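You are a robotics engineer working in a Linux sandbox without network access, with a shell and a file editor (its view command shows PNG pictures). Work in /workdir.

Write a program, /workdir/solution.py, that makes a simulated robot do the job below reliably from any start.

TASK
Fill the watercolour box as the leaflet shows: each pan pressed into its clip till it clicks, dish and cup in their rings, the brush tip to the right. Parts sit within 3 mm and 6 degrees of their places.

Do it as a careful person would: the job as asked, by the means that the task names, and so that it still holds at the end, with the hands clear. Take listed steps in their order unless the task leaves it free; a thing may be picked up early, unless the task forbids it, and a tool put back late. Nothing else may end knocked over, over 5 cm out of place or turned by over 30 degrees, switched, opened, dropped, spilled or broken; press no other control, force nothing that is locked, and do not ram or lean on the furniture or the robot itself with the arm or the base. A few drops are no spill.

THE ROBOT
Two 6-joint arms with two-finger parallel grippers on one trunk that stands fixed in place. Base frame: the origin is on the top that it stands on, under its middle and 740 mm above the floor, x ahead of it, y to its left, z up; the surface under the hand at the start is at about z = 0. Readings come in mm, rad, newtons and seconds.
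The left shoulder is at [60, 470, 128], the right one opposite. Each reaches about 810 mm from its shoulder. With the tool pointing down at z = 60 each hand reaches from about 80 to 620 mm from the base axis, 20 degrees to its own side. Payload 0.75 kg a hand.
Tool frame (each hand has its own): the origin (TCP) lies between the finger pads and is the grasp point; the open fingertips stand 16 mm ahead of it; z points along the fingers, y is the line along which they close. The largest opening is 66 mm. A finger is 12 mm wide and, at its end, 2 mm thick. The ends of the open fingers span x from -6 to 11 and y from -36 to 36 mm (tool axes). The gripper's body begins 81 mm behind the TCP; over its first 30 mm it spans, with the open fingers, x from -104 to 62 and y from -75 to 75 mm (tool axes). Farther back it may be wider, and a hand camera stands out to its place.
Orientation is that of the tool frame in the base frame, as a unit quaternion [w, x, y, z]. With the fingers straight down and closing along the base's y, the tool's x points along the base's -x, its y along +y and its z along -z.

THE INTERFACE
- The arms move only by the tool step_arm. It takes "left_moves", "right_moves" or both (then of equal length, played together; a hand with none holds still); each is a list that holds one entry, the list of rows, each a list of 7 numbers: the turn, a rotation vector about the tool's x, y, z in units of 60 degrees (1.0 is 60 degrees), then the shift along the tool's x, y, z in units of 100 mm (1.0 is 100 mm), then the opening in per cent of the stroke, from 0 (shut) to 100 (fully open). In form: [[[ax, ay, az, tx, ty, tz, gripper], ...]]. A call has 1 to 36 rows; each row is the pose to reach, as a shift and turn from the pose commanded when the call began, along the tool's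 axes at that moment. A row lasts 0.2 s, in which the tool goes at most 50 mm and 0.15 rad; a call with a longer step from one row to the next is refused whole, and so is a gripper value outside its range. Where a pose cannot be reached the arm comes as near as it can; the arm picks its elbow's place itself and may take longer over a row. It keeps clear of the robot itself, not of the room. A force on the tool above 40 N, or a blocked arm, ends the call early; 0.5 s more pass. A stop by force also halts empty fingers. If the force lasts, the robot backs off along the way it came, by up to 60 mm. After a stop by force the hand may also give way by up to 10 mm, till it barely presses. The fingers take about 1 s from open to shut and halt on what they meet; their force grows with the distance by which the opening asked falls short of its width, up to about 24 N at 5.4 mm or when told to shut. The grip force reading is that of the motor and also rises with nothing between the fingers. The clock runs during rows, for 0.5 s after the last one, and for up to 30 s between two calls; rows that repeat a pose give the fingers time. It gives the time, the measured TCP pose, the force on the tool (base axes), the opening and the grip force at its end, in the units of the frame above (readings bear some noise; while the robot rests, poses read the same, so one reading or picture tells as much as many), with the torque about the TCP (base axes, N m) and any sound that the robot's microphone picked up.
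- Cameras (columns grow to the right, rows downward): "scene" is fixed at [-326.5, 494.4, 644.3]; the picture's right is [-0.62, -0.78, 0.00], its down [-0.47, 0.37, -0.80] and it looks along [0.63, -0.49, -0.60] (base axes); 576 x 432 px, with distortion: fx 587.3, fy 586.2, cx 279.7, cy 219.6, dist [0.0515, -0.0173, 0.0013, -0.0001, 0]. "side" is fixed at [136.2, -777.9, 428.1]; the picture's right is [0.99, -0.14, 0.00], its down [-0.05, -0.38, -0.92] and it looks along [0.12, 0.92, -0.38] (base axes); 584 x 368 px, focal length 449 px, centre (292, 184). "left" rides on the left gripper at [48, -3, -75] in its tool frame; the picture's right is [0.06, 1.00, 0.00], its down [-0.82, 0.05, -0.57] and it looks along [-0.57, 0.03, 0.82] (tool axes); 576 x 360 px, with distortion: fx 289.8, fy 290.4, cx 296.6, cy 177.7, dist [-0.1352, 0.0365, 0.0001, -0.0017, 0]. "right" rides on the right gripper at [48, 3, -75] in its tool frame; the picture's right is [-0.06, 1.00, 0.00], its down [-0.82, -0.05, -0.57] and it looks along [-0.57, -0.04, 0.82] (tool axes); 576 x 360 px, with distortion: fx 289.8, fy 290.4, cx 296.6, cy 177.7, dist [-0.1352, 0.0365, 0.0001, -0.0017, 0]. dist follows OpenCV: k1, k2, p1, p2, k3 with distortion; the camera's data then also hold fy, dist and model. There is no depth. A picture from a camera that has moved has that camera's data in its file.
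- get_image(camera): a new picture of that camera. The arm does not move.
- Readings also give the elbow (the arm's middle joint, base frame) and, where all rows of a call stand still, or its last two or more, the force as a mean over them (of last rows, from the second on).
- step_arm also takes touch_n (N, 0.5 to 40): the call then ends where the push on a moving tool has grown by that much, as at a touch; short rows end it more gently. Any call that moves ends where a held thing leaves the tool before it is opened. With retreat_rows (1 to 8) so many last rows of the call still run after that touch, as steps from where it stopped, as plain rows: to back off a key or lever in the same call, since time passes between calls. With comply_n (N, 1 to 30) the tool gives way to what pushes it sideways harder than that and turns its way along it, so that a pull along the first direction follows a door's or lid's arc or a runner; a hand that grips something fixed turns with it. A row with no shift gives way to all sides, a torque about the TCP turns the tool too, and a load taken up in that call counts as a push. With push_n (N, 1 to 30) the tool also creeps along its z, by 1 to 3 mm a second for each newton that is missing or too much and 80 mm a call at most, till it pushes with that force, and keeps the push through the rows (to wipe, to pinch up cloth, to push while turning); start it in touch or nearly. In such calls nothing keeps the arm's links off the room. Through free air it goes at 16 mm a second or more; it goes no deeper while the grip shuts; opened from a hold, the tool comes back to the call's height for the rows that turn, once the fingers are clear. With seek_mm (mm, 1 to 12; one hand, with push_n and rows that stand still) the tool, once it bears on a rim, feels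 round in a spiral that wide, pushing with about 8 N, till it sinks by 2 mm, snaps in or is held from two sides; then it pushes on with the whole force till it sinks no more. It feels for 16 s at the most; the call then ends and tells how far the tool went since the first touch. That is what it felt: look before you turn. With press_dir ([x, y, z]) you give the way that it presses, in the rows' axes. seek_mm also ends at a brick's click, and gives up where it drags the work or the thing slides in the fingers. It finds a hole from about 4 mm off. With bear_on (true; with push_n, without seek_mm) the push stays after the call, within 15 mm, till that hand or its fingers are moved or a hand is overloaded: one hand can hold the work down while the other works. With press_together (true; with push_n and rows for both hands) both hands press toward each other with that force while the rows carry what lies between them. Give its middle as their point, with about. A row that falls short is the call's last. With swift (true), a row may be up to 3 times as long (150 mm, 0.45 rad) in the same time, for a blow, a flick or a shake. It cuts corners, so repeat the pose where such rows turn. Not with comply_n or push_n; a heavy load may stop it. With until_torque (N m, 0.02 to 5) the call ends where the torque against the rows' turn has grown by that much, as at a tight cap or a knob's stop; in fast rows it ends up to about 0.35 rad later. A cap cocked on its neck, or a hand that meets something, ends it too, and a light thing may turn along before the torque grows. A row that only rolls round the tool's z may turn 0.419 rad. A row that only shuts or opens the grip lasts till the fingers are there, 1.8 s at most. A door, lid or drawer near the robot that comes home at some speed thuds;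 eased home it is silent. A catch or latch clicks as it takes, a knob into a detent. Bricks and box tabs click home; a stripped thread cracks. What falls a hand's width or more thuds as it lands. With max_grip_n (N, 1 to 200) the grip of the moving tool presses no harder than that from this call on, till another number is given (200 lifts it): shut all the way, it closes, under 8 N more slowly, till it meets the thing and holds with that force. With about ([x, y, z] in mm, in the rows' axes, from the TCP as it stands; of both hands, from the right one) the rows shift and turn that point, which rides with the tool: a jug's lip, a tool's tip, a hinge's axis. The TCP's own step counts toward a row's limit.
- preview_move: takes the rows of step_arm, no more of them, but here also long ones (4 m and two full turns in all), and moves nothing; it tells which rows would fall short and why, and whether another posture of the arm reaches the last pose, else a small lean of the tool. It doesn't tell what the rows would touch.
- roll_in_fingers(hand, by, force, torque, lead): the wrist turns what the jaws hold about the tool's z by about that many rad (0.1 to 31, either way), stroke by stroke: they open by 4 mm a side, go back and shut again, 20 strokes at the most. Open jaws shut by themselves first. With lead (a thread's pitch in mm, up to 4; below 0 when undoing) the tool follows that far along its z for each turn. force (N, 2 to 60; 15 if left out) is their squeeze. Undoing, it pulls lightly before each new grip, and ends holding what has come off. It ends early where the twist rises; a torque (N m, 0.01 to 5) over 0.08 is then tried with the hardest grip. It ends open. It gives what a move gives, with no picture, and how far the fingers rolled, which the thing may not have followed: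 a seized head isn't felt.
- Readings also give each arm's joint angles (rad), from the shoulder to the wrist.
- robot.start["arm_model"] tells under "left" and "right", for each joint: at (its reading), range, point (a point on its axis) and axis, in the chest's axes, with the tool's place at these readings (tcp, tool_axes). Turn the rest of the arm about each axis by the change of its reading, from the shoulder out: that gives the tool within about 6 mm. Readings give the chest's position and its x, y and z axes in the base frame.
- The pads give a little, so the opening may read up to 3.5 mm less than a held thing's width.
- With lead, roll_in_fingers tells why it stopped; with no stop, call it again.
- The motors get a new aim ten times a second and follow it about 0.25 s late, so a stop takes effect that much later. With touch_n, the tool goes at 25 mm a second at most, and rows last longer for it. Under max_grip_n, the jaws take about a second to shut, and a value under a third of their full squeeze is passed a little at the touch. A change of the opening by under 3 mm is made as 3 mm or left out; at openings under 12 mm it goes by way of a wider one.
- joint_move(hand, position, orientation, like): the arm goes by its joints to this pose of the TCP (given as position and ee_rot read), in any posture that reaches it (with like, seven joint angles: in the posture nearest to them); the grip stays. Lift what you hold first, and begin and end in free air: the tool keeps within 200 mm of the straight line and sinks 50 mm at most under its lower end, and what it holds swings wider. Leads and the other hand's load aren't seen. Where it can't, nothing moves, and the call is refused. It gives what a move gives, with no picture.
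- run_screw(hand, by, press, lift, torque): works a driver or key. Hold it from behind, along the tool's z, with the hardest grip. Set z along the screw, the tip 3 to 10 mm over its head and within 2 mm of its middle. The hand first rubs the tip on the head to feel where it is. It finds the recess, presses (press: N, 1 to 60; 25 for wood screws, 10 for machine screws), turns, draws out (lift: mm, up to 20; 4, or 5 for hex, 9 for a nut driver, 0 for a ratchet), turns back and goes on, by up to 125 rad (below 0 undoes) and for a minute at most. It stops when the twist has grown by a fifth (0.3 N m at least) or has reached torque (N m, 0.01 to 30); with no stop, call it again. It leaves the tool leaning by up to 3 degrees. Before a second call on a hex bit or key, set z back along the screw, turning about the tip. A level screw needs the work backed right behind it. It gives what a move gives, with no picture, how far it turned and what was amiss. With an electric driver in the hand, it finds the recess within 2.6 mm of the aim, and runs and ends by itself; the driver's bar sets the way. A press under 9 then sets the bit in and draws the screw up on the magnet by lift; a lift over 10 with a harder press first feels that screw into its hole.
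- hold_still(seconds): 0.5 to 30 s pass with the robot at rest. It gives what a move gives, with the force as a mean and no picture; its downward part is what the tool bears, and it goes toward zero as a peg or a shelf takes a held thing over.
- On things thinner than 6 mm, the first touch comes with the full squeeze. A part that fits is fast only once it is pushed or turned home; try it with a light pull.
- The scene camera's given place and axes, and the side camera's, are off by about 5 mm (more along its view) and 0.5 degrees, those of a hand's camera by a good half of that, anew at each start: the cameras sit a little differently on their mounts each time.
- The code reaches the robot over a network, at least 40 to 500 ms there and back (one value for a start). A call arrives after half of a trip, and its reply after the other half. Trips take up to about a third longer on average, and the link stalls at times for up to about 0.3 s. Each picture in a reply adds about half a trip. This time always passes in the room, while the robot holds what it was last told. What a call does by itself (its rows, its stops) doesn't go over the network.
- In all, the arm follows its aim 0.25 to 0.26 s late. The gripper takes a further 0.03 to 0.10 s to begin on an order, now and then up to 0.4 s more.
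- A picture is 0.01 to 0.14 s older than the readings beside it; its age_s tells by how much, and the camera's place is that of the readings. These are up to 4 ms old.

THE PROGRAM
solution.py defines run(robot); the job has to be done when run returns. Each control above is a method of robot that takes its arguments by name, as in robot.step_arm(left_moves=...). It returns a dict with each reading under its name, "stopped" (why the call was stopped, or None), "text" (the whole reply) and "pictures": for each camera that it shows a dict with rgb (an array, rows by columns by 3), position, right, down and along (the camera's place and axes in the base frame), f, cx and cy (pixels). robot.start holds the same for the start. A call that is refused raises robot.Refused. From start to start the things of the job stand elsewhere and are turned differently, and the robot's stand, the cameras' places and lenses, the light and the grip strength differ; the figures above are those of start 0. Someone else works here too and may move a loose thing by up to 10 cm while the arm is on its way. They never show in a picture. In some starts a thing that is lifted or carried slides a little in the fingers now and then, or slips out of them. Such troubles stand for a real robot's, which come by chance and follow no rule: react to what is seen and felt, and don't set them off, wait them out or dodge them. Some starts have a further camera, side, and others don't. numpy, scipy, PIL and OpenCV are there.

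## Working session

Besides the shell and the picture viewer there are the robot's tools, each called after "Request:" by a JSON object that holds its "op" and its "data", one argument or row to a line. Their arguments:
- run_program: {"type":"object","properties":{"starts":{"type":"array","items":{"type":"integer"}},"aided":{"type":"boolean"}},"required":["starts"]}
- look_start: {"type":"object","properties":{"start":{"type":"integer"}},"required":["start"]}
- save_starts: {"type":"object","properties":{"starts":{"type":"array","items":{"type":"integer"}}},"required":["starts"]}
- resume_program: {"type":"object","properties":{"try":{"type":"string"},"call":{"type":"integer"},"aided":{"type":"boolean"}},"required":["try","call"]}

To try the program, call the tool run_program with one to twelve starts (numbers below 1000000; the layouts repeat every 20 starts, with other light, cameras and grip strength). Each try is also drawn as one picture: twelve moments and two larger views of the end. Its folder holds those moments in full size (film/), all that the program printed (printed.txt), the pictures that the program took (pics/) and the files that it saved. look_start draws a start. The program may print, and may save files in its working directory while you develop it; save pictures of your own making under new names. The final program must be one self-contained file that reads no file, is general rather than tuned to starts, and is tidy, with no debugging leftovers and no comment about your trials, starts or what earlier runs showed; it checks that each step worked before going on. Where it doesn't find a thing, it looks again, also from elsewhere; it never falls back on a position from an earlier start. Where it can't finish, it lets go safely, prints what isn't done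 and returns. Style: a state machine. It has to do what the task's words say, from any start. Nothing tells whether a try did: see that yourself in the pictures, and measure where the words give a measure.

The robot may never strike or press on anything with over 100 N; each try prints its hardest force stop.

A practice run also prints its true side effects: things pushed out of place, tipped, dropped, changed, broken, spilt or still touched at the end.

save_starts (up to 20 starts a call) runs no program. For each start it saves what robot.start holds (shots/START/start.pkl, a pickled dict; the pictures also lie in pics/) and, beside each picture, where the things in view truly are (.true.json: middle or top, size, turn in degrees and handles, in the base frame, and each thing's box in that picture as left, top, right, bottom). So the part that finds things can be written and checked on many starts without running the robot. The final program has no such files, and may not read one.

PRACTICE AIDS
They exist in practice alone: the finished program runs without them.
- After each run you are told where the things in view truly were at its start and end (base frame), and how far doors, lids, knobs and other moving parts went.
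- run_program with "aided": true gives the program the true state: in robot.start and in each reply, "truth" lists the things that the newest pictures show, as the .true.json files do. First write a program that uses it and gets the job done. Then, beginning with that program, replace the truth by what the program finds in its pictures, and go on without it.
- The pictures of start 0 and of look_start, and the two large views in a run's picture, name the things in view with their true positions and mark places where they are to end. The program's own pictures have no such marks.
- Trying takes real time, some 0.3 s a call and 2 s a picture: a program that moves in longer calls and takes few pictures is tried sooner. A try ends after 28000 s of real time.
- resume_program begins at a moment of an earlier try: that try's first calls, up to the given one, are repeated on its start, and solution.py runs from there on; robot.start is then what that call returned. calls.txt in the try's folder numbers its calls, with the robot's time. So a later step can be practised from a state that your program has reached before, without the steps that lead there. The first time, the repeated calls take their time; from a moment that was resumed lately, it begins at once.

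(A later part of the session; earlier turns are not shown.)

```bash
cd /workdir && cat src/d_things.py
```

```text
# ---------------------------------------------------------------- the things

# A thing's frame is at its middle, with z up as it sits in the box and x along its length.
PAN_HALF = np.array([15.0, 9.5, 6.0])
PAINT = np.array([13.75, 8.27, 6.0])
CORNERS = grid((-1, 1), (-1, 1), (-1, 1))
FERRULE, BUTT = -28.5, 76.5


def pan_lines():
    axes, outline = np.eye(3), []
    for k, first, second in product(range(3), (1, -1), (1, -1)):
        faces = np.array([first * axes[(k + 1) % 3], second * axes[(k + 2) % 3]])
        out, run = faces.sum(0), axes[k] * (PAN_HALF[k] - 1.2)
        middle = np.clip(out * PAN_HALF, (-14.75, -9.27, -5.0), (14.75, 9.27, 5.9))  # rounded edges
        outline.append((faces, line(middle - run, middle + run, out, -1, 1.0)))
    paint = []
    for k, side in product((0, 1), (1, -1)):
        middle, run = (side * axes[k] + Z) * PAINT, axes[1 - k] * (PAINT[1 - k] - 1.2)
        paint.append(line(middle - run, middle + run, side * axes[k], 1, 1.0))
    return outline, join(paint)


PAN_OUTLINE, PAINT_OUTLINE = pan_lines()


def pan_edges(eye):
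    """The outline, and within it the paint or the creases around the bottom."""
    parts = []
    for faces, edges in PAN_OUTLINE:
        facing = (faces @ eye - abs(faces) @ PAN_HALF) / np.linalg.norm(eye)
        if (facing > 0).sum() == 1:
            parts.append(edges)
        elif facing.min() > 0.2 and faces[:, 2].min() < 0:
            parts.append(edges._replace(bright=0 * edges.bright))
    return join(parts + [PAINT_OUTLINE] * int(unit(eye - PAINT * Z)[2] > 0.2))


def round_outline(eye, radius, half, bright):
    parts = []
    for end in (1, -1):
        ring = circle(end * half * Z, radius, bright, 90)
        outline = (ring.across @ eye > radius) != (end * eye[2] > half)
        parts.append(only(ring._replace(across=ring.across + end * Z), outline))
    off_axis = np.hypot(*eye[:2])
    for side in (1, -1) if off_axis > radius else ():
        out = turn(Z, heading(eye) + side * np.arccos(radius / off_axis))[:3, 0]
        parts.append(line(radius * out - (half - 1) * Z, radius * out + (half - 1) * Z, out, bright, 1.5))
    return parts


def dish_edges(eye):
    mouth = [circle(7.7 * Z, 21.6, 1, 70)] * int(unit(eye)[2] > 0.3)
    return join(round_outline(eye, 24.3, 7.7, -1) + mouth)


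CUP_MOUTH, CUP_LIP = circle(16.8 * Z, 15.4, 1, 90), circle(16.8 * Z, 16.4, 1, 90)


def cup_edges(eye, lip=CUP_MOUTH):
    """The copper mirrors the table where it is seen at a glance, so there only the lip counts."""
    outline, facing = join(round_outline(eye, 16.4, 16.8, 1)), unit(eye - 17 * Z)[2]
    if facing < 0.2:
        return outline
    wall = only(outline, (outline.points[:, 2] < 14) & (facing < 0.55))
    return join([lip, wall])


def cup_outer_edges(eye):
    return cup_edges(eye, CUP_LIP._replace(bright=0 * CUP_LIP.bright))


def brush_edges(eye):
    side = unit(np.cross(X, eye))
    near = np.cross(side, X)
    ferrule, butt = FERRULE * X + 4.4 * near, BUTT * X + 2.7 * np.sign(BUTT - eye[0]) * near
    parts = [line(ferrule - 2 * side, ferrule + 2 * side, -X, 1, 0.4),
             line(butt - 1.5 * side, butt + 1.5 * side, X, 1, 0.4)]
    outline = ((-71.5, 1.8, -60.5, 4.2), (-59.5, 4.3, -53, 4.3), (-27, 4.8, 62, 4.8), (64, 4.6, 75.5, 3.0))
    for (a, first, b, last), s in product(outline, (1, -1)):
        parts.append(line(a * X + s * first * side, b * X + s * last * side, s * side, 1, 1.5))
    return join(parts)


def round_hull(radius, half):
    return np.concatenate([circle(z * Z, radius, 0, 16).points for z in (half, -half)])


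# half: half its size; hull: points on its outside; models, on_white: its edges, and those over the box;
# spins: the turns about z that leave it as it was; rests: the ways in which it can lie;
# depths: how far above its middle the fingers may end while it is put in the box, best first;
# beyond: how far past its middle they reach to set it down elsewhere.
Kind = namedtuple('Kind', 'name half hull models on_white spins rests depths beyond')
UPRIGHT, OVER = np.eye(4), turn(X, np.pi)
ROUND_SPINS = [turn(Z, angle) for angle in np.arange(0, 360, 15) * DEG]
ROUND_RESTS = [UPRIGHT, OVER] + [spin @ turn(Y, np.pi / 2) for spin in ROUND_SPINS[::3]]
PAN_RESTS = [UPRIGHT, OVER] + [rest for s in (1, -1) for rest in (
    turn(X, s * np.pi / 2), turn(Z, np.pi / 2) @ turn(Y, s * np.pi / 2))]
BRUSH_HULL = grid(around(76, 9.5), (-5, 5), (-5, 5))
PAN = Kind('pan', PAN_HALF, CORNERS * PAN_HALF, [pan_edges], pan_edges,
           ROUND_SPINS[::12], PAN_RESTS, (0.8,), -1.0)
DISH = Kind('dish', np.array([24.5, 24.5, 8.0]), round_hull(24.5, 8), [dish_edges], dish_edges,
            ROUND_SPINS, ROUND_RESTS, (0.3,), 3.0)
CUP = Kind('cup', np.array([16.5, 16.5, 17.0]), round_hull(16.5, 17), [cup_edges, cup_outer_edges], lambda eye: CUP_LIP,
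           ROUND_SPINS, ROUND_RESTS, (2.0, 8.0), 5.0)
BRUSH = Kind('brush', np.array([76.5, 5.0, 5.0]), BRUSH_HULL, [brush_edges], brush_edges,
             [UPRIGHT], [UPRIGHT], (-5.0, -3.5), 2.0)

# The leaflet's order: the far row of pans from the left, the near row, dish, cup and brush.
COLOURS = {'yellow': (230, 206, 28), 'orange': (231, 119, 22), 'red': (211, 36, 30),
           'pink': (228, 126, 156), 'violet': (120, 52, 142), 'blue': (48, 71, 175),
           'teal': (29, 160, 155), 'green': (53, 140, 38), 'brown': (130, 66, 30), 'black': (42, 37, 34)}
HOMES = {name: (PAN, shift(x, y, FLOOR + 6)) for name, (x, y) in zip(COLOURS, product(ROWS, COLUMNS))}
HOMES.update(dish=(DISH, shift(*DISH_RING, FLOOR + 8)), cup=(CUP, shift(*CUP_RING, FLOOR + 17)),
             brush=(BRUSH, shift(HOLDERS[0][0], 19.0, 27.0) @ turn(Z, np.pi / 2)))


class Thing:
    """A thing as it was seen: its pose, how well it fitted, how good that sight was, its paint,
    and whether nothing but a white outline showed."""

    def __init__(self, kind, T, score, quality, paint, blank):
        self.kind, self.T, self.score, self.quality = kind, T, score, quality
        self.paint, self.blank = paint, blank
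        self.side_views = None

    @property
    def middle(self):
        return self.T[:3, 3]

    @property
    def known(self):
        return self.kind is not PAN or self.paint is not None

    @property
    def hull(self):
        return place(self.T, self.kind.hull)

    def is_at(self, point):
        """Whether a point lies within its footprint."""
        return (abs(place(inv(self.T), (*point[:2], self.middle[2]))) < self.kind.half + 4).all()


# ---------------------------------------------------------------- finding the things

LYING, TILTED = spread(np.array([6, 6, 0.8]), np.array([1.5, 1.5, 12])), spread(5, 12)
ROCKING = spread(np.array([6, 6, 1.5]), np.array([7, 7, 12]))
DISC = np.concatenate([circle((0, 0, 0), r, 0, int(30 * r)).points for r in (0.2, 0.4, 0.6, 0.78)])
Patch = namedtuple('Patch', 'look pixel length width yaw')
COLOURED, ANY_LOOK = ('vivid', 'hole'), ('vivid', 'hole', 'white')


def vividness(rgb):
    return 1 - (rgb.min(-1) + 10) / (rgb.max(-1) + 10)


def patches(view):
    """The compact patches that stand out as white, as vivid or as a hole in white."""
    found = []
    for look, image, levels in (('vivid', vividness(view.rgb), np.arange(0.72, 0.3, -0.06)),
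                                ('white', view.rgb.min(2), np.arange(60, 250, 10))):
        for level in levels:
            shown = ((image > level) & (view.mask == 0)).astype(np.uint8)
            contours, tree = cv2.findContours(shown, cv2.RETR_CCOMP, cv2.CHAIN_APPROX_SIMPLE)
            for index, contour in enumerate(contours):
                area, hull, hole = cv2.contourArea(contour), cv2.convexHull(contour), tree[0, index, 3] >= 0
                if area < 100 or area < 0.8 * cv2.contourArea(hull) or (hole and look == 'vivid'):
                    continue
                flat = view.on_level(hull[:, 0], 22.0)[:, :2].astype(np.float32)
                middle, size, angle = cv2.minAreaRect(flat)
                patch = Patch('hole' if hole else look, view.project((*middle, 22.0)), max(size), min(size),
                              (angle + 90 * (size[1] > size[0])) * DEG)
                if not any(other.look == patch.look and np.hypot(*(other.pixel - patch.pixel)) < 3
                           and abs(other.width / patch.width - 1) < 0.2 for other in found):
                    found.append(patch)
    return found


def resting(view, table, kind, patch, rotation, spot=(0, 0, 0), lift=0.0):
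    """The pose of a thing that lies on whatever is under it, with a spot of it on a patch."""
    T = turn(Z, patch.yaw) @ rotation
    spot, height = place(T, spot), lift - place(T, kind.hull)[:, 2].min()
    ground = table.ground(view.on_level([patch.pixel], BOARD_TOP + height + spot[2])[0] - spot)
    return shift(*(view.on_level([patch.pixel], ground + height + spot[2])[0] - spot)) @ T


def guesses(view, table, patch):
    """What a patch may be: for each kind that has its size, the poses to try."""
    def sized(shortest, longest, narrowest, widest):
        return shortest < patch.length < longest and narrowest < patch.width < widest

    def lying(kind):
        return kind, [resting(view, table, kind, patch, rest) for rest in kind.rests]

    if patch.look != 'white' and sized(17, 37, 7, 23):
        rests = [UPRIGHT] + PAN_RESTS[2::2] * int(patch.width < 14)
        yield PAN, [resting(view, table, PAN, patch, rest, PAINT * Z) for rest in rests]
    if patch.look == 'white' and sized(18, 44, 9, 34):
        yield lying(PAN)
    if patch.look == 'white' and sized(43, 70, 15, 62):
        yield lying(DISH)
    if patch.look == 'vivid' and sized(28, 68, 26, 52):
        yield lying(CUP)
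    if patch.look == 'vivid' and sized(55, 125, 6, 17):
        spots = (FERRULE + patch.length / 2, BUTT - patch.length / 2)
        yield BRUSH, [resting(view, table, BRUSH, patch, spin, x * X, lift)
                      for spin, x, lift in product(ROUND_SPINS[::12], spots, (0, 6))]


def merit(found):
    """The edges that were found, less those that are missing."""
    return found.count * (2 - 1 / max(found.score, 0.1))


def settled(T, noise):
    """The pose without a tilt that is too small to be real."""
    k = abs(T[2, :3]).argmax()
    up = T[:3, k] * np.sign(T[2, k])
    tilt = between(up, Z)
    return T if tilt > noise else pose(turn(unit(np.cross(up, Z)), tilt)[:3, :3] @ T[:3, :3], T[:3, 3])


def end_seen(view, kind, T):
    """How clearly a thing's top (up to 1) or its bottom (down to -1) shows, and the colours there."""
    height = place(inv(T), view.eye)[2]
    pixels = view.project(place(T, (DISC + np.sign(height) * Z) * kind.half))
    usable = view.usable(pixels)
    if abs(height) < kind.half[2] or usable.mean() < 0.5:
        return 0.0, None
    narrowest = min(cv2.minAreaRect(pixels.astype(np.float32))[1])
    return np.sign(height) * np.clip((narrowest - 5) / 4, 0, 1), view.sample(pixels[None, usable])[0]


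def painted(view, T, colours):
    """Above 0 where the end of a pan that has these colours is darker than its rim, tinted or a pale pink."""
    ends = PAINT_OUTLINE.points * [1, 1, np.sign(place(inv(T), view.eye)[2])]
    across = view.sample(view.project(place(T, ends[:, None] + np.arange(-1, 2, 0.5)[:, None]
                                            * PAINT_OUTLINE.across[:, None])))
    middle, rim = np.median(colours, axis=0) + 1, across[np.arange(len(across)), across.min(2).argmax(1)] + 1
    red, green, blue = tint = middle / np.percentile(rim, 75, axis=0)
    return max((0.8 - min(middle / np.median(rim, axis=0))) / 0.05, (0.67 - min(tint) / max(tint)) / 0.05,
               (min(red, blue) - green - 0.01) / 0.008)


def hollow(colours):
    """Above 0 where the end of the cup is uneven, or as red as copper mirrored in copper."""
    reddest = np.percentile((colours[:, 1] + 2) / (colours[:, 0] + 2), 10)
    darkest, brightest = np.percentile(colours[:, 0] + 1, (5, 90))
    return max(0.35 - reddest, (0.6 - darkest / brightest) / 2) / 0.07


def right_way_up(view, kind, T):
    """From -1 to 1, whether the end in view looks as it should: painted or hollow on top, else plain."""
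    clear, colours = end_seen(view, kind, T)
    if colours is None or kind not in (PAN, CUP):
        return 0.0
    return clear * np.clip(painted(view, T, colours) if kind is PAN else hollow(colours), -1, 1)


def pale(view, kind, T):
    """Whether a thing's body shows as white."""
    colours = view.sample(view.project(place(T, grid(*[around(0.6, 0.3)] * 3) * kind.half))[None])[0]
    return np.percentile(colours.min(1), 90) > 0.5 * view.white and np.median(vividness(colours)) < 0.3


def shows_ferrule(view, T):
    """Whether a brush's ferrule is in view, and paler than its handle; a strip of wood has none."""
    stretch = grid(around(9, 3), around(2, 2), [0])
    pixels = view.project(place(T, [stretch + (FERRULE + x) * X for x in (-11, 15)]))
    ferrule, handle = np.median(vividness(view.sample(pixels)), axis=1)
    return view.usable(pixels).mean() > 0.7 and handle - ferrule > 0.2


def fit_kind(view, kind, T, cov, reaches):
    return max((fit(view, model, T, cov, reaches) for model in kind.models), key=merit)


def seen_to_lean(table, kind, T):
    """Whether a tilt that a picture suggests can be real: it takes a step, and the cup's outline doesn't tell."""
    return kind is not CUP and table.uneven(kind, T[:3, 3])


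def leaning(view, kind, T):
    """The poses in which a thing that seems to lie flat may lean on something instead."""
    heights, sight = place(T, kind.hull)[:, 2], unit(view.eye - T[:3, 3])
    top = shift(*T[:2, 3], heights.max())
    yaw = heading(T[:3, abs(T[2, :2]).argmin()])
    for way, rise in product(np.arange(0, 360, 45) * DEG + yaw, (5.5, 15)):
        tilted = top @ turn(turn(Z, way)[:3, 0], np.arctan(rise / kind.half[0])) @ inv(top) @ T
        yield shift(*sight * (heights.min() - place(tilted, kind.hull)[:, 2].min()) / sight[2]) @ tilted


def explain(view, table, kind, poses, least=0.68):
    """The thing that fits the picture best from these poses, or None."""
    def rating(found):
        return merit(found) + 6 * found.T[2, 2] + 100 * min(0.1, right_way_up(view, kind, found.T))

    distance = np.linalg.norm(poses[0][:3, 3] - view.eye)
    reaches = (min(12, int(1500 / distance)), 4, 3, 2, 2)
    doubt = ROCKING if kind is CUP and table.uneven(kind, poses[0][:3, 3]) else LYING
    best = max((fit_kind(view, kind, T, turned(doubt, T), reaches) for T in poses), key=rating)
    may_lean = seen_to_lean(table, kind, best.T)
    if may_lean and 0.3 < best.score < 0.88:
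        tilted = max((fit_kind(view, kind, T, TILTED, (5,) + reaches[1:]) for T in leaning(view, kind, best.T)),
                     key=rating)
        if tilted.score > max(0.8, best.score + 0.1):
            best = tilted
    whole = len(kind.models[0](place(inv(best.T), view.eye)).points)
    T = settled(best.T, 7 * DEG if may_lean else np.pi)
    clear, colours = end_seen(view, kind, T)
    blank = min(clear, right_way_up(view, kind, T)) < 0.3 if kind is PAN else kind is DISH and T[2, 2] < 0.8
    if best.score < least or best.count < (0.55 if blank else 0.35) * whole or blank and not pale(view, kind, T):
        return None
    paint = np.median(colours, axis=0) if kind is PAN and not blank and T[2, 2] > 0.65 else None
    telling = 1 if kind is BRUSH else 0.3 + 0.7 * abs(clear)
    return Thing(kind, T, best.score, telling * merit(best) / whole / distance, paint, blank)


def triangulated(table, thing, views):
    """A thing's pose from several views, which tell its height better than one does."""
    sway = 0.3 if thing.kind is CUP else 3
    T, cov = thing.T, turned(spread(4, np.array([sway, sway, 6])), thing.T)
    for view in views:
        found = fit_kind(view, thing.kind, T, cov, (8, 5, 3, 2, 2))
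        if found.score < 0.7:
            return thing.T
        T, cov = found.T, found.cov + spread(0.3, 0.2)
    return settled(T, 4 * DEG if seen_to_lean(table, thing.kind, T) else np.pi)


def found_again(view, table, thing):
    """A thing near the pose that it had before, or None."""
    shifts = grid(around(12, 1.5), around(12, 1.5), (0,), (0,), (0,), around(8, 4) * DEG)
    T = sweep([view], thing.kind.models[0], thing.T, shifts @ adjoint(pose(thing.T[:3, :3])), 2.0)
    poses = [T, T @ OVER] if right_way_up(view, thing.kind, T) < -0.6 else [T]
    again = explain(view, table, thing.kind, poses, 0.55)
    if again is not None:
        again.quality = max(1.15 * again.quality, thing.quality * (again.score > 0.8))
    return again


def find_things(view, table, kinds, settled_things=(), inside=()):
    """The loose things in a view, besides those already made out; in the box only by the looks named."""
    found = list(settled_things)
    for patch in sorted(patches(view), key=lambda patch: patch.look == 'white'):
        point = view.on_level([patch.pixel], 22.0)[0]
        sure = [thing for thing in found if thing in settled_things or thing.score > 0.9 < thing.T[2, 2]]
        if (table.open_to_search(point, view.eye) and (patch.look in inside or not table.in_box(point))
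                and not any(thing.is_at(point) for thing in sure)):
            things = [explain(view, table, kind, poses)
                      for kind, poses in guesses(view, table, patch) if kind in kinds]
            found += [thing for thing in things if thing and table.has_room_for(thing, view.eye)
                      and (thing.kind is not BRUSH or shows_ferrule(view, thing.T))]
    return sifted(found)


def sifted(things):
    """Of things that were seen in the same place, the one that was seen best."""
    kept = []
    for thing in sorted(things, key=lambda thing: -thing.quality * (1 + thing.known)):
        same = [other for other in kept if other.is_at(thing.middle) or thing.is_at(other.middle)
                or other.kind is thing.kind is not PAN]
        if not same:
            kept.append(thing)
    return kept


def name_colours(paints):
    """Which colour each paint is, under the light that explains them all best."""
    casts = np.exp(grid(around(0.2, 0.1), [0], around(0.2, 0.1)))
    shades, sheens = grid(around(0.24, 0.08), (0, 12, 25, 45)).T[..., None]
    lit = np.exp(shades[..., None]) * (np.array(list(COLOURS.values())) + sheens[..., None])
    seen = np.log(np.array(paints) + 40.0)
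    best = np.inf, None, None
    for level, cast in product(np.exp(around(0.8, 0.1)), casts):
        misses = ((seen[:, None, None] - np.log(np.minimum(level * cast * lit, 255) + 40)) ** 2).sum(3)
        costs = (misses + 0.5 * shades ** 2 + 2e-5 * sheens ** 2).min(1)
        rows, columns = linear_sum_assignment(costs)
        total = costs[rows, columns].sum() + 0.3 * (np.log(cast) ** 2).sum() + 0.02 * np.log(level) ** 2
        if total < best[0]:
            best = total, costs, zip(rows, columns)
    return {list(COLOURS)[column]: row for row, column in best[2] if best[1][row, column] < 0.25}
```

```bash
cd /workdir && cat src/c_arm.py
```

```text
# ---------------------------------------------------------------- the arms

class Trouble(Exception):
    """A step didn't work out."""


class OutOfReach(Trouble):
    """The robot didn't let the hand go as far as it was told."""


class Arm:
    """One arm: where its tip truly is, and how to get it there against friction and sag."""

    JOINTS = [0, 1, 3, 4, 5, 6]
    # How far the readings may be off: the tool's seat, joint zeros, joint flex, the arm's foot.
    DOUBT = np.r_[[0.7] * 3, [0.005] * 3, [0.025] * 6, [0.02] * 6, [3.0] * 3, [0.008] * 3]
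    STIFFNESS = np.array([215.0, 215.0, 215.0, 78.0, 78.0, 78.0]) * 1000

    def __init__(self, robot, side):
        self.robot, self.side = robot, side
        start, model = robot.start, robot.start['arm_model'][side]
        chest = np.array(start['chest position'], float)
        self.zero = np.array(model['at'], float)[self.JOINTS]
        self.limits = np.array(model['range'], float)[self.JOINTS]
        self.pivots = np.array(model['point'], float)[self.JOINTS] + chest
        self.axes = unit(np.array(model['axis'], float)[self.JOINTS])
        self.flange = pose(nearest_rotation(np.array(model['tool_axes'], float).T), model['tcp'] + chest)
        self.shoulder = self.pivots[0]
        self.errors = np.zeros(len(self.DOUBT))
        # For each joint: where it comes to rest off its command, by an offset, sag and friction.
        self.slack = np.c_[[0, 6, 2.5, 0, 0, 0], [0, 12, 12, 30, 17, 0], [6, 11, 8, 2.7, 2, 5.3]] / 1000
        self.slack_cov = np.array([np.diag([1e-3, 3e-3, 2e-3]) ** 2] * 6)
        self.q = self.home = np.array(start[side + '_joint angles'], float)[self.JOINTS]
        self.opening, self.clicked, self.knows_mount, self.clarity = FULL_OPENING, False, False, 1.0
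        self.take(start)
        self.command, self.goal, self.in_step = self.reading, self.tip, False
        self.read_mount = inv(self.reading) @ camera_pose(start['pictures'][side])
        self.mount = inv(TIP) @ self.read_mount
        self.find_fingers(start['pictures'][side])

    # kinematics

    def chain(self, q):
        """The TCP's pose at these joint angles, and each joint's twist in the base frame."""
        R, p, pivots, axes = np.eye(3), np.zeros(3), np.zeros((6, 3)), np.zeros((6, 3))
        for j in range(6):
            pivots[j], axes[j] = R @ self.pivots[j] + p, R @ self.axes[j]
            R = R @ cv2.Rodrigues(self.axes[j] * (q[j] - self.zero[j]))[0]
            p = pivots[j] - R @ self.pivots[j]
        return pose(R, p) @ self.flange, np.r_[np.cross(pivots, axes).T, axes.T]

    def load(self, q):
        """How hard the weight of the hand pulls on each joint, about 1 at the most."""
        T, screws = self.chain(q)
        x, y, _ = place(T, (0, 0, -80))
        return -(screws[2] + screws[3] * y - screws[4] * x) / 500

    def true_chain(self, q):
        e = self.errors
        T, screws = self.chain(q + e[6:12] + e[12:18] * self.load(q))
        foot = shift(*self.shoulder) @ twist(e[18:]) @ shift(*-self.shoulder)
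        return foot @ T @ TIP @ twist(e[:6]), screws

    def error_twists(self):
        """How the tip moves with each of the errors, as twists in the base frame."""
        T, screws = self.true_chain(self.q)
        return np.c_[adjoint(T), screws, screws * self.load(self.q), adjoint(shift(*self.shoulder))]

    def solve(self, goal, q=None, chain=None):
        """The joint angles that bring the tip to a pose, or None."""
        chain = chain or self.true_chain
        if q is None:
            q = self.home.copy()
            swing = wrap(heading(goal[:3, 3] - self.shoulder) - heading(chain(q)[0][:3, 3] - self.shoulder))
            q[0] += swing * self.axes[0, 2]
            left = inv(chain(q)[0]) @ goal
            q[5] += (np.arctan2(left[1, 0] - left[0, 1], left[0, 0] + left[1, 1])
                     * (self.axes[5] @ self.flange[:3, 2]))
        scale = np.array([1, 1, 1, 200, 200, 200])
        for _ in range(25):
            T, screws = chain(q)
            miss = untwist(inv(T) @ goal) * scale
            if abs(miss).max() < 0.01:
                return np.r_[q[:5], wrap(q[5])]
            J = adjoint(inv(T)) @ screws * scale[:, None]
            step = np.linalg.solve(J.T @ J + np.eye(6), J.T @ miss)
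            q = q + step / max(1, abs(step).max() / 0.35)
        return None

    def room(self, goal):
        """How far, in rad, the arm stays from its limits and from full stretch at a pose."""
        q = self.solve(goal)
        if q is None:
            return -1.0
        return min((q - self.limits[:, 0]).min(), (self.limits[:, 1] - q).min(), q[2] - 0.3, q[4] - 0.3)

    # readings

    def take(self, reply):
        self.reply = reply
        for sound in re.findall('snap|click|pop', str(reply.get('heard'))):
            self.clicked = sound != 'pop'
        self.width = float(reply[self.side + '_gripper_width'])
        self.force = np.array(reply.get(self.side + '_mean force', reply[self.side + '_force']), float)
        self.q = np.array(reply[self.side + '_joint angles'], float)[self.JOINTS]
        self.read(pose(from_quaternion(reply[self.side + '_ee_rot']), reply[self.side + '_position']))

    def read(self, reading):
        self.reading = reading
        q = self.solve(reading, self.q, self.chain)
        self.q = self.q if q is None else q

    @property
    def tip(self):
        return self.true_chain(self.q)[0]

    def view_of(self, picture):
        view = View(picture, self.tip @ self.mount)
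        view.mask = view.covering([place(self.tip, body) for body in gripper_shadow(self.width)], 2)
        return view

    def look(self):
        picture = self.robot.get_image(camera=self.side)['pictures'][self.side]
        self.picture = picture  #D
        self.read(camera_pose(picture) @ inv(self.read_mount))
        if not self.knows_mount and self.width > FULL_OPENING - 2:
            self.find_fingers(picture)
        return self.view_of(picture)

    def find_fingers(self, picture):
        """Finds how the camera sits on the hand from the outline of the open fingers."""
        view, edges = View(picture, inv(TIP) @ self.read_mount), finger_edges(self.width)
        start = np.eye(4)
        for reach, step, blur in ((14, 1.4, 2.0), (3, 0.75, 1.5)):
            shifts = grid(around(reach, step), around(reach, step), around(reach, 2 * step), [0], [0], [0])
            start = sweep([view], lambda eye: edges, start, shifts, blur)
        found = fit(view, lambda eye: edges, np.eye(4), spread(4, 0.3), start=start)
        if found.score > 0.88:
            self.mount, self.knows_mount = inv(found.T) @ view.T, True

    # moving

    def resume(self):
        """Makes the pose that the robot counts its rows from a known one again, if it has been lost."""
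        if self.in_step:
            return
        angles = np.insert(self.q, 2, 0.0)
        goal = self.chain(self.commanded(self.q, np.zeros(6)))[0]
        self.take(self.robot.joint_move(hand=self.side, position=goal[:3, 3].tolist(),
                                        orientation=to_quaternion(goal), like=angles.tolist()))
        self.command, self.in_step = goal, not self.reply['stopped']

    def terms(self, q, way):
        return np.c_[np.ones(6), self.load(q), -way]

    def commanded(self, q, way):
        """The command under which joints that move that way come to rest at q."""
        return q - (self.slack * self.terms(q, way)).sum(1)

    def learn_slack(self, aimed, way):
        for j, terms in enumerate(self.terms(aimed, way)):
            if self.in_step and abs(way[j]) > 0.5:
                cov = self.slack_cov[j] + np.eye(3) * 2e-4 ** 2
                gain = cov @ terms / (terms @ cov @ terms + 3e-3 ** 2)
                self.slack[j] += gain * np.clip(self.q[j] - aimed[j], -0.006, 0.006)
                self.slack_cov[j] = cov - np.outer(gain, terms @ cov)

    def play(self, commands):
        """Sends TCP poses as rows, in as many calls as they need."""
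        poses, last = [], self.command
        for T in commands:
            step = untwist(inv(last) @ T)
            count = int(max(np.linalg.norm(step[:3]) / 46, np.linalg.norm(step[3:]) / 0.145)) + 1
            poses += [last @ twist(step * k / count) for k in range(1, count + 1)]
            last = T
        while poses:
            count = min(36, len(poses)) if len(poses) < 20 else min(20, len(poses) - 2)
            batch, poses = poses[:count], poses[count:]
            steps = [untwist(inv(self.command) @ T) for T in batch]
            rows = [[*(x[3:] / (60 * DEG)), *(x[:3] / 100), 100 * self.opening / FULL_OPENING] for x in steps]
            self.take(self.robot.step_arm(**{self.side + '_moves': [np.array(rows).tolist()]}))
            self.command = batch[-1]
            stopped, text = self.reply['stopped'], self.reply['text']
            self.in_step = self.in_step and not stopped and 'out of reach' not in text
            if stopped or any(float(mm) > 1 for mm in re.findall(r'short by ([\d.]+) mm', text)):
                self.command = self.reading
                if stopped:
                    raise Trouble(f'the {self.side} arm was stopped: {stopped}')
                raise OutOfReach(f'the {self.side} arm was held back')

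    def path(self, goals, pace):
        """Joint angles and their ways along straight lines of the tip, about pace mm apart."""
        steps, q = [], self.q
        for goal in goals:
            first, last = q, self.solve(goal)
            if last is None or (last < self.limits[:, 0]).any() or (last > self.limits[:, 1]).any():
                return None
            origin = self.true_chain(first)[0]
            length = np.linalg.norm(goal[:3, 3] - origin[:3, 3])
            swing = max(np.linalg.norm(untwist(inv(origin) @ goal)[3:]), abs(last - first)[3:].max())
            count = int(max(length, swing * 280) / pace) + 1
            for share in np.arange(1, count + 1) / count:
                rough = first + (last - first) * share
                T = self.true_chain(rough)[0]
                T[:3, 3] = origin[:3, 3] + (goal[:3, 3] - origin[:3, 3]) * share
                exact = self.solve(T, rough)
                exact = rough if exact is None or abs(exact - rough).max() > 1 else exact
                steps.append((exact, np.clip((exact - q) * count / 0.002, -1, 1)))
                q = exact
        return steps

    def move(self, *goals, pace=34.0, hold=0):
        self.goal, steps = goals[-1], self.path(goals, pace)
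        if steps is None:
            raise OutOfReach(f'a pose is out of reach for the {self.side} arm')
        commands = [self.chain(self.commanded(q, way))[0] for q, way in steps]
        self.play(commands + commands[-1:] * hold)
        self.learn_slack(*steps[-1])

    def reach(self, goal, sideways, upward, pace=8.0, moves=3):
        """Moves to a pose, and corrects the miss that friction leaves until it is within these bounds."""
        aim, miss = goal, np.zeros(3)
        for _ in range(moves):
            self.move(aim, pace=pace)
            self.resume()
            before, miss = miss, goal[:3, 3] - self.tip[:3, 3]
            note('   reach', miss)  #D
            if np.hypot(*miss[:2]) < sideways and abs(miss[2]) < upward or np.linalg.norm(self.force) > 20:
                break
            aim = shift(*0.8 * np.median([np.zeros(3), before, miss], axis=0)) @ aim  # what two misses share
        if np.hypot(*miss[:2]) > sideways + 3 or abs(miss[2]) > upward + 4:
            raise Trouble(f'the {self.side} arm fell short')

    def press(self, point, force):
        """Pushes down on a point that the hand touches, by winding up each soft joint for its share."""
        wind = force * self.true_chain(self.q)[1].T @ np.r_[-Z, np.cross(Z, point)] / self.STIFFNESS
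        loose = self.commanded(self.q, np.clip(wind / 0.003, -1, 1))
        self.play([self.chain(loose + wind * share)[0] for share in (0.5, 1, 1, 1)])

    def grip(self, opening):
        self.opening = opening
        self.play([self.command])

    def aimed(self, point, yaw, lean, distance):
        """The pose from which the camera has a point in the free upper half of its picture."""
        spot = self.mount[:3, 3] + distance * np.array([-np.sin(20 * DEG), 0, np.cos(20 * DEG)])
        return downward(point, yaw, lean) @ shift(*-spot)


class Calibration:
    """A Kalman filter for the errors of both arms and for the place of the box."""

    def __init__(self, arms):
        self.arms = arms
        self.box = shift(250, -40, 0)
        self.cov = np.diag(np.r_[Arm.DOUBT, Arm.DOUBT, 100, 100, 0.3] ** 2)
        self.level = np.eye(6)[:, [0, 1, 5]]

    def columns(self, arm):
        return np.arange(len(Arm.DOUBT)) + len(Arm.DOUBT) * self.arms.index(arm)

    def loosen(self, mm, degrees):
        self.cov[-3:, -3:] += np.diag([mm, mm, degrees * DEG]) ** 2

    def expect(self, arm, box):
        """How the box's seen pose depends on the unknowns, and how far off it may be."""
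        H = np.zeros((6, len(self.cov)))
        H[:, self.columns(arm)] = -adjoint(inv(box)) @ arm.error_twists()
        H[:, -3:] = self.level
        to_box = adjoint(inv(box) @ arm.tip)
        return H, H @ self.cov @ H.T + to_box @ spread(0.5, 0.15) @ to_box.T

    def measure(self, arm, view, box, start):
        S = self.expect(arm, box)[1]
        outline = fit(view, rim_edges, box, S, (14, 10, 6, 4), start=start)
        return fit(view, box_edges, box, S, (4, 3, 2, 2), start=outline.T)

    def track(self, arm, view):
        """The box in a view, searched for around its expected place."""
        values, vectors = np.linalg.eigh(self.expect(arm, self.box)[1])
        random = np.random.default_rng(0).normal(size=(1500, 6)) * np.sqrt(values) @ vectors.T
        starts = self.box, sweep([view], box_edges, self.box, random, 2.5)
        return max((self.measure(arm, view, self.box, T) for T in starts), key=lambda f: f.count)

    def search(self, arm, view):
        """The box anywhere in a view; its expected place is moved there if it is found."""
        tries = [(T, self.measure(arm, view, T, T)) for T in box_guesses(view, self.box[:3, 3])]
        guess, found = max(tries, key=lambda item: item[1].count)
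        if self.sure(found):
            self.box = guess
        return guess, found

    @staticmethod
    def sure(found):
        return found.score > 0.42 and found.count > 130

    def update(self, arm, found):
        H, S = self.expect(arm, self.box)
        seen = untwist(inv(self.box) @ found.T)
        gain = self.cov @ H.T @ np.linalg.inv(S)
        change = gain @ seen
        self.cov = self.cov - gain @ (S - found.cov) @ gain.T
        self.cov += np.diag(np.r_[Arm.DOUBT, Arm.DOUBT, 20, 20, 0.03] ** 2) * (seen[3:] @ seen[3:]) / 4
        for each in self.arms:
            each.errors = each.errors + change[self.columns(each)]
        self.box = self.box @ twist(self.level @ change[-3:])
```

```bash
cd /workdir && cat src/e_plan.py
```

```text
# ---------------------------------------------------------------- the table

def hand_points(opening):
    """Points on the outside of the hand, in the tip's frame, and the room that each needs."""
    points = [(x, side * y, -back, 0.6 + 0.05 * back)
              for back in (0, 4, 9, 16, 25, 36, 50, 70) for side in (1, -1)
              for x in (-5 - 0.35 * back, 0, 5 + 0.2 * back)
              for y in (opening / 2 + 0.05 * back, opening / 2 + 2 + 0.43 * back)]
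    return np.r_[points, grid(np.linspace(-107, 59, 9), around(75, 25), [-97], [7]),
                 grid((-107, -24, 59), (-75, 0, 75), [-135], [7]), grid([62], around(24, 12), [-79], [7]),
                 grid((-55, 55), (-55, 55), (-180, -240), [7])]


def distances(points, solids):
    """From each point to the nearest of the boxes, given as pose and half size; below 0 inside."""
    frames, halves = (np.array(each, float) for each in zip(*solids))
    outside = abs((points - frames[:, None, :3, 3]) @ frames[:, :3, :3]) - halves[:, None]
    return (np.linalg.norm(np.maximum(outside, 0), axis=2) + np.minimum(outside.max(2), 0)).min(0)


def raised(T, height):
    """The tip's pose drawn back upward, in the plane between the fingers."""
    up = unit(Z - T[2, 1] * T[:3, 1])
    return shift(*up * height) @ T


def at_least(T, z):
    return shift(0, 0, max(0.0, z - T[2, 3])) @ T


class Table:
    """What is known to stand on the table."""

    def __init__(self, calibration):
        self.calibration = calibration
        self.board = self.leaflet = None
        self.loose, self.seated, self.views = [], {}, []
        self.shunned = []
        self.robot_parts = [(shift(0, 0, 0), (48, 48, 45)), (shift(0, 0, 0), (28, 28, 800))]
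        for arm in calibration.arms:
            self.robot_parts += [(shift(*arm.shoulder[:2], 0), half) for half in ((90, 90, 20), (68, 68, 150))]

    @property
    def box(self):
        return self.calibration.box

    def seated_hulls(self, box):
        return [place(box @ HOMES[name][1], thing.kind.hull) for name, thing in self.seated.items()]

    def find_board_and_leaflet(self):
        """The board lies under the box, and the leaflet stands behind the board."""
        def locate(views, model, T, reach):
            for xs, ys, yaws in 2 * [(around(reach, 3), [0], around(10, 1)), ([0], around(120, 4), [0])] + [
                    (around(4, 1), around(4, 2), around(1, 0.25))]:
                T = sweep(views, model, T, grid(xs, ys, [0], [0], [0], np.multiply(yaws, DEG)), 2.0)
                reach = 12
            return T

        beside = place(self.box, grid(around(80, 10), np.r_[-300:-115:10, 120:305:10], [BOARD_TOP]))
        stained = list(filter(None, (view.stained(beside) for view in self.views)))
        self.board = locate(stained, board_edges, shift(*self.box[:2, 3], 0), 60)
        self.leaflet = locate(self.views, leaflet_edges, self.board @ shift(BOARD_HALF[0] + 70, 0, 0), 54)

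    def in_box(self, point):
        return (abs(place(inv(self.box), point)[:2]) < BOX_HALF).all()

    def on_board(self, points, inset=0.0):
        return (abs(place(inv(self.board), points)[..., :2]) < BOARD_HALF - inset).all()

    def ground(self, point):
        """The height of what carries a thing at that point."""
        if self.in_box(point):
            x, y, _ = place(inv(self.box), point)
            for kind, home in map(HOMES.get, self.seated):
                if (abs(place(inv(home), (x, y, 0))[:2]) < kind.half[:2] + 4).all():
                    return home[2, 3] + kind.half[2]
            return RAIL if x > ROWS[1] - 20 and y > COLUMNS[-1] - 16 else FLOOR
        return BOARD_TOP if self.on_board(point) else 0.0

    def uneven(self, kind, point):
        """Whether there is a step or another thing for a thing at that point to lean on."""
        reach = max(kind.half[:2]) + 5
        others = [thing for thing in self.loose if not thing.is_at(point)]
        return (self.in_box(point)
                or any(self.ground(spot) != self.ground(point) for spot in circle(point, reach, 0, 12).points)
                or any(distances(point, [(thing.T, thing.kind.half)]) < reach - 4 for thing in others))

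    def open_to_search(self, point, eye):
        """Whether a patch that is seen at a point can be a loose thing."""
        sight = unit(eye - point)
        x, y, _ = place(inv(self.leaflet), point)
        if self.in_box(point):
            return sight[2] > 0.72 and not self.shows_seated(point, eye)
        return (sight[2] > 0.55 and (x < -5 or abs(y) > LEAFLET_HALF[0] + 5)
                and distances(point, self.robot_parts) > 0 and -60 < point[0] < 560 and abs(point[1]) < 620)

    def shows_seated(self, point, eye):
        """Whether the line of sight to a point meets the middle of a seated thing's top."""
        tops = [place(self.box @ home, kind.half * Z) for kind, home in map(HOMES.get, self.seated)]
        return any(np.linalg.norm(np.cross(top - point, unit(eye - point))) < 4.5 for top in tops)

    def has_room_for(self, thing, eye):
        """Whether a thing isn't a picture on the leaflet, a seated thing or an empty clip or ring."""
        x, y, _ = place(inv(self.leaflet), thing.middle)
        empty = [place(self.box, home[:3, 3]) for name, (_, home) in HOMES.items() if name not in self.seated]
        return ((x < -3 or abs(y) > LEAFLET_HALF[0])
                and not self.shows_seated(place(thing.T, thing.kind.half * Z), eye)
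                and not (thing.blank and any(np.hypot(*(home - thing.middle)[:2]) < 14 for home in empty)))

    def floors(self):
        floors = [(shift(0, 0, -50), (2000, 2000, 50))]
        return floors if self.board is None else floors + [(self.board, (*BOARD_HALF, BOARD_TOP))]

    def obstacles(self, but=None):
        solids = self.robot_parts + [(self.box @ shift(*middle), half) for middle, half in BOX_BLOCKS]
        solids += [(thing.T, thing.kind.half) for thing in self.loose if thing is not but]
        solids += [(self.box @ HOMES[name][1], thing.kind.half) for name, thing in self.seated.items()]
        if self.leaflet is not None:
            face = self.leaflet @ turn(Y, LEAFLET_LEAN) @ shift(22, 0, LEAFLET_HALF[1])
            solids.append((face, (27, *LEAFLET_HALF + 10)))
        return solids

    def ease(self, arm, T, opening, but):
        """How easily a hand gets to a pose: 1 at best, and below 0 where it can't."""
        if any((abs(untwist(inv(bad) @ T)) < [25, 25, 35, 0.2, 0.2, 0.2]).all() for bad in self.shunned):
            return -1.0
        points, solids = hand_points(opening), self.floors() + self.obstacles(but)
        placed, clear = place(T, points[:, :3]), []
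        for slack in (1.5, 5.0):
            clear.append(all((distances(placed + slack * way, solids) > points[:, 3]).all()
                             for way in (X, -X, Y, -Y)))
            if not clear[0]:
                return -1.0
        return min(1.0 if clear[1] else 0.6, (arm.room(T) - 0.05) / 0.25)

    def route(self, arm, goal, held=None):
        """Poses that lead up, over and down to a goal: the lowest way that leaves room."""
        points = np.r_[hand_points(max(arm.width, arm.opening)), np.zeros((0, 4)) if held is None else
                       np.c_[held, np.zeros(len(held))]]
        solids, best = self.floors() + self.obstacles(), (-np.inf, None)
        for height, inward in product((50, 70, 100, 150, 220), (False, True)):
            ends = [at_least(T, height) for T in (arm.tip, goal)]
            middle = [shift(np.clip(T[0, 3], 190, 270) - T[0, 3], 0, 0) @ T for T in ends if inward]
            poses = [ends[0], *middle, ends[1], goal]
            path = arm.path(poses[:-1], 45)
            if path is None:
                continue
            tips = [arm.true_chain(q)[0] for q, _ in path]
            room = min((distances(place(T, points[:, :3]), solids) - points[:, 3]).min()
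                       for T in tips if T[2, 3] > height - 1)
            if room > 12:
                return poses
            if room > best[0] + 2:
                best = room, poses
        note('   tight route', best[0])  #D
        if best[0] < -3:
            arm.goal = goal
            raise OutOfReach('no free way leads there')
        return best[1]


# ---------------------------------------------------------------- planning grips

# pick: the tip's pose at the thing; hold: the thing's pose in the tip's frame; width: how wide it
# is there; opening: how far the fingers open for it; goal: its pose in the box, or else on the board.
Plan = namedtuple('Plan', 'pick hold width opening goal into_box')
LEANS = np.array([-20, -10, -28, 0, 10, 20]) * DEG
STEEPEST = (-35 * DEG, 45 * DEG)


def openings(kind, grasp):
    """How wide a thing is in a grasp, and the openings for it, the roomier first."""
    width = 2 * abs(grasp[:3, 1]) @ kind.half
    return [(width, min(width + gap, FULL_OPENING)) for gap in (15, 8) if width + 8 < FULL_OPENING]


def points_down(T):
    return T[2, 2] < -0.65 and abs(T[2, 1]) < 0.65


def plan_into_box(table, arm, thing, home):
    """The easiest grip in which a thing can be both picked up and put in its place, or None."""
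    def easiest(poses, grasp, opening, near):
        tips = [(T, T @ grasp) for T in poses]
        rated = [(table.ease(arm, tip, opening, thing), between(tip[:3, 0], near[:3, 0]), T)
                 for T, tip in tips if points_down(tip)]
        ease, _, T = max(rated, key=lambda item: item[0] - 0.03 * item[1], default=(-1.0, 0, None))
        return ease, T

    kind, best = thing.kind, (0.0, None)
    ways = (90 * DEG,) if kind is not BRUSH else (0.0, np.pi)
    for (rank, depth), lean, way in product(enumerate(kind.depths), LEANS, ways):
        grasp = downward((0, 0, depth + 5 * abs(np.sin(lean))), way, lean)
        for narrow, (width, opening) in enumerate(openings(kind, grasp)):
            liking = 2.0 - abs(lean - LEANS[0]) - 0.25 * rank - 0.3 * narrow
            if liking + 1 <= best[0]:
                continue
            put, goal = easiest([table.box @ home @ spin for spin in kind.spins], grasp, width + 8, arm.tip)
            if put < 0:
                continue
            pick, T = easiest([thing.T @ spin for spin in kind.spins], grasp, opening, goal @ grasp)
            if pick >= 0 and liking + min(pick, put) > best[0]:
                plan = Plan(T @ grasp, inv(grasp), width, opening, inv(table.box) @ goal, True)
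                best = liking + min(pick, put), plan
    return best[1]


def free_spots(table, near, but):
    """The places on the board with nothing around them, the nearest first."""
    spots = place(table.board, grid(around(105, 21), around(315, 21), [BOARD_TOP]))
    spots = spots[distances(spots, table.obstacles(but)) > 42]
    return spots[np.argsort(np.linalg.norm(spots - near, axis=1))]


def set_down_pose(table, arm, thing, hold, lean, opening):
    """Where on the board a held thing can be let go with the tool at that lean, or None."""
    hull = place(hold, thing.kind.hull)
    handy = (thing.middle + (*arm.shoulder[:2] * [0, 0.45] + [280, 0], BOARD_TOP)) / 2
    for spot in free_spots(table, handy, thing)[:60:3]:
        tips = []
        for yaw in around(165, 30) * DEG:
            T = downward(spot, yaw, lean)
            T = shift(0, 0, BOARD_TOP + 0.5 - place(T, hull)[:, 2].min()) @ T
            outline = place(T, hull)
            if table.on_board(outline, 10) and distances(outline, table.obstacles(thing)).min() > 15:
                tips.append((table.ease(arm, T, opening, thing), T))
        ease, T = max(tips, key=lambda item: item[0], default=(-1.0, None))
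        if ease > 0.5:
            return T @ hold
    return None


def tipping(kind, grasp, quarters):
    """To lay a gripped thing down so many quarter turns from upright: the lean to let go at,
    and the tilt then left, as a share of the tilt from which it would fall back."""
    roll = np.arctan2(-grasp[2, 0], -grasp[2, 2])
    wanted = roll - np.sign(roll) * quarters * np.pi / 2
    lean = np.clip(wanted, *STEEPEST)
    balance = np.arctan2(abs(np.cross(Z, grasp[:3, 1])) @ kind.half, kind.half[2])
    return lean, abs(wanted - lean) / (np.pi / 2 - balance if quarters == 1 else balance)


def plan_set_down(table, arm, thing):
    """A grip that sets a thing down in a free place, a quarter turn nearer to upright if that can be."""
    kind, options = thing.kind, []
    lies = round(between(thing.T[:3, 2], Z) / (np.pi / 2))
    stations = (0, 20, -20, 40) if kind is BRUSH else (0,)
    for along, way, roll in product(stations, around(135, 90) + 45, np.arange(-180, 180, 5) * DEG):
        grasp = downward((along, 0, 0), way * DEG, roll) @ shift(0, 0, kind.beyond)
        for quarters, spin in product({lies, max(lies - 1, 0)}, kind.spins):
            lean, tilt = tipping(kind, grasp, quarters)
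            pick = thing.T @ spin @ grasp
            for narrow, (width, opening) in enumerate(openings(kind, grasp)):
                if tilt < 0.68 and points_down(pick):
                    cost = 10 * quarters + 1.5 * tilt + 2 * abs(pick[2, 1]) + 0.4 * abs(pick[2, 0] + 0.1)
                    cost += 0.3 * narrow + (abs(along) - width) / 100
                    options.append((cost, pick, inv(grasp), width, opening, lean))
    for _, pick, hold, width, opening, lean in sorted(options, key=lambda option: option[0]):
        if table.ease(arm, pick, opening, thing) >= 0:
            goal = set_down_pose(table, arm, thing, hold, lean, opening)
            if goal is not None:
                return Plan(pick, hold, width, opening, goal, False)
    return None
```

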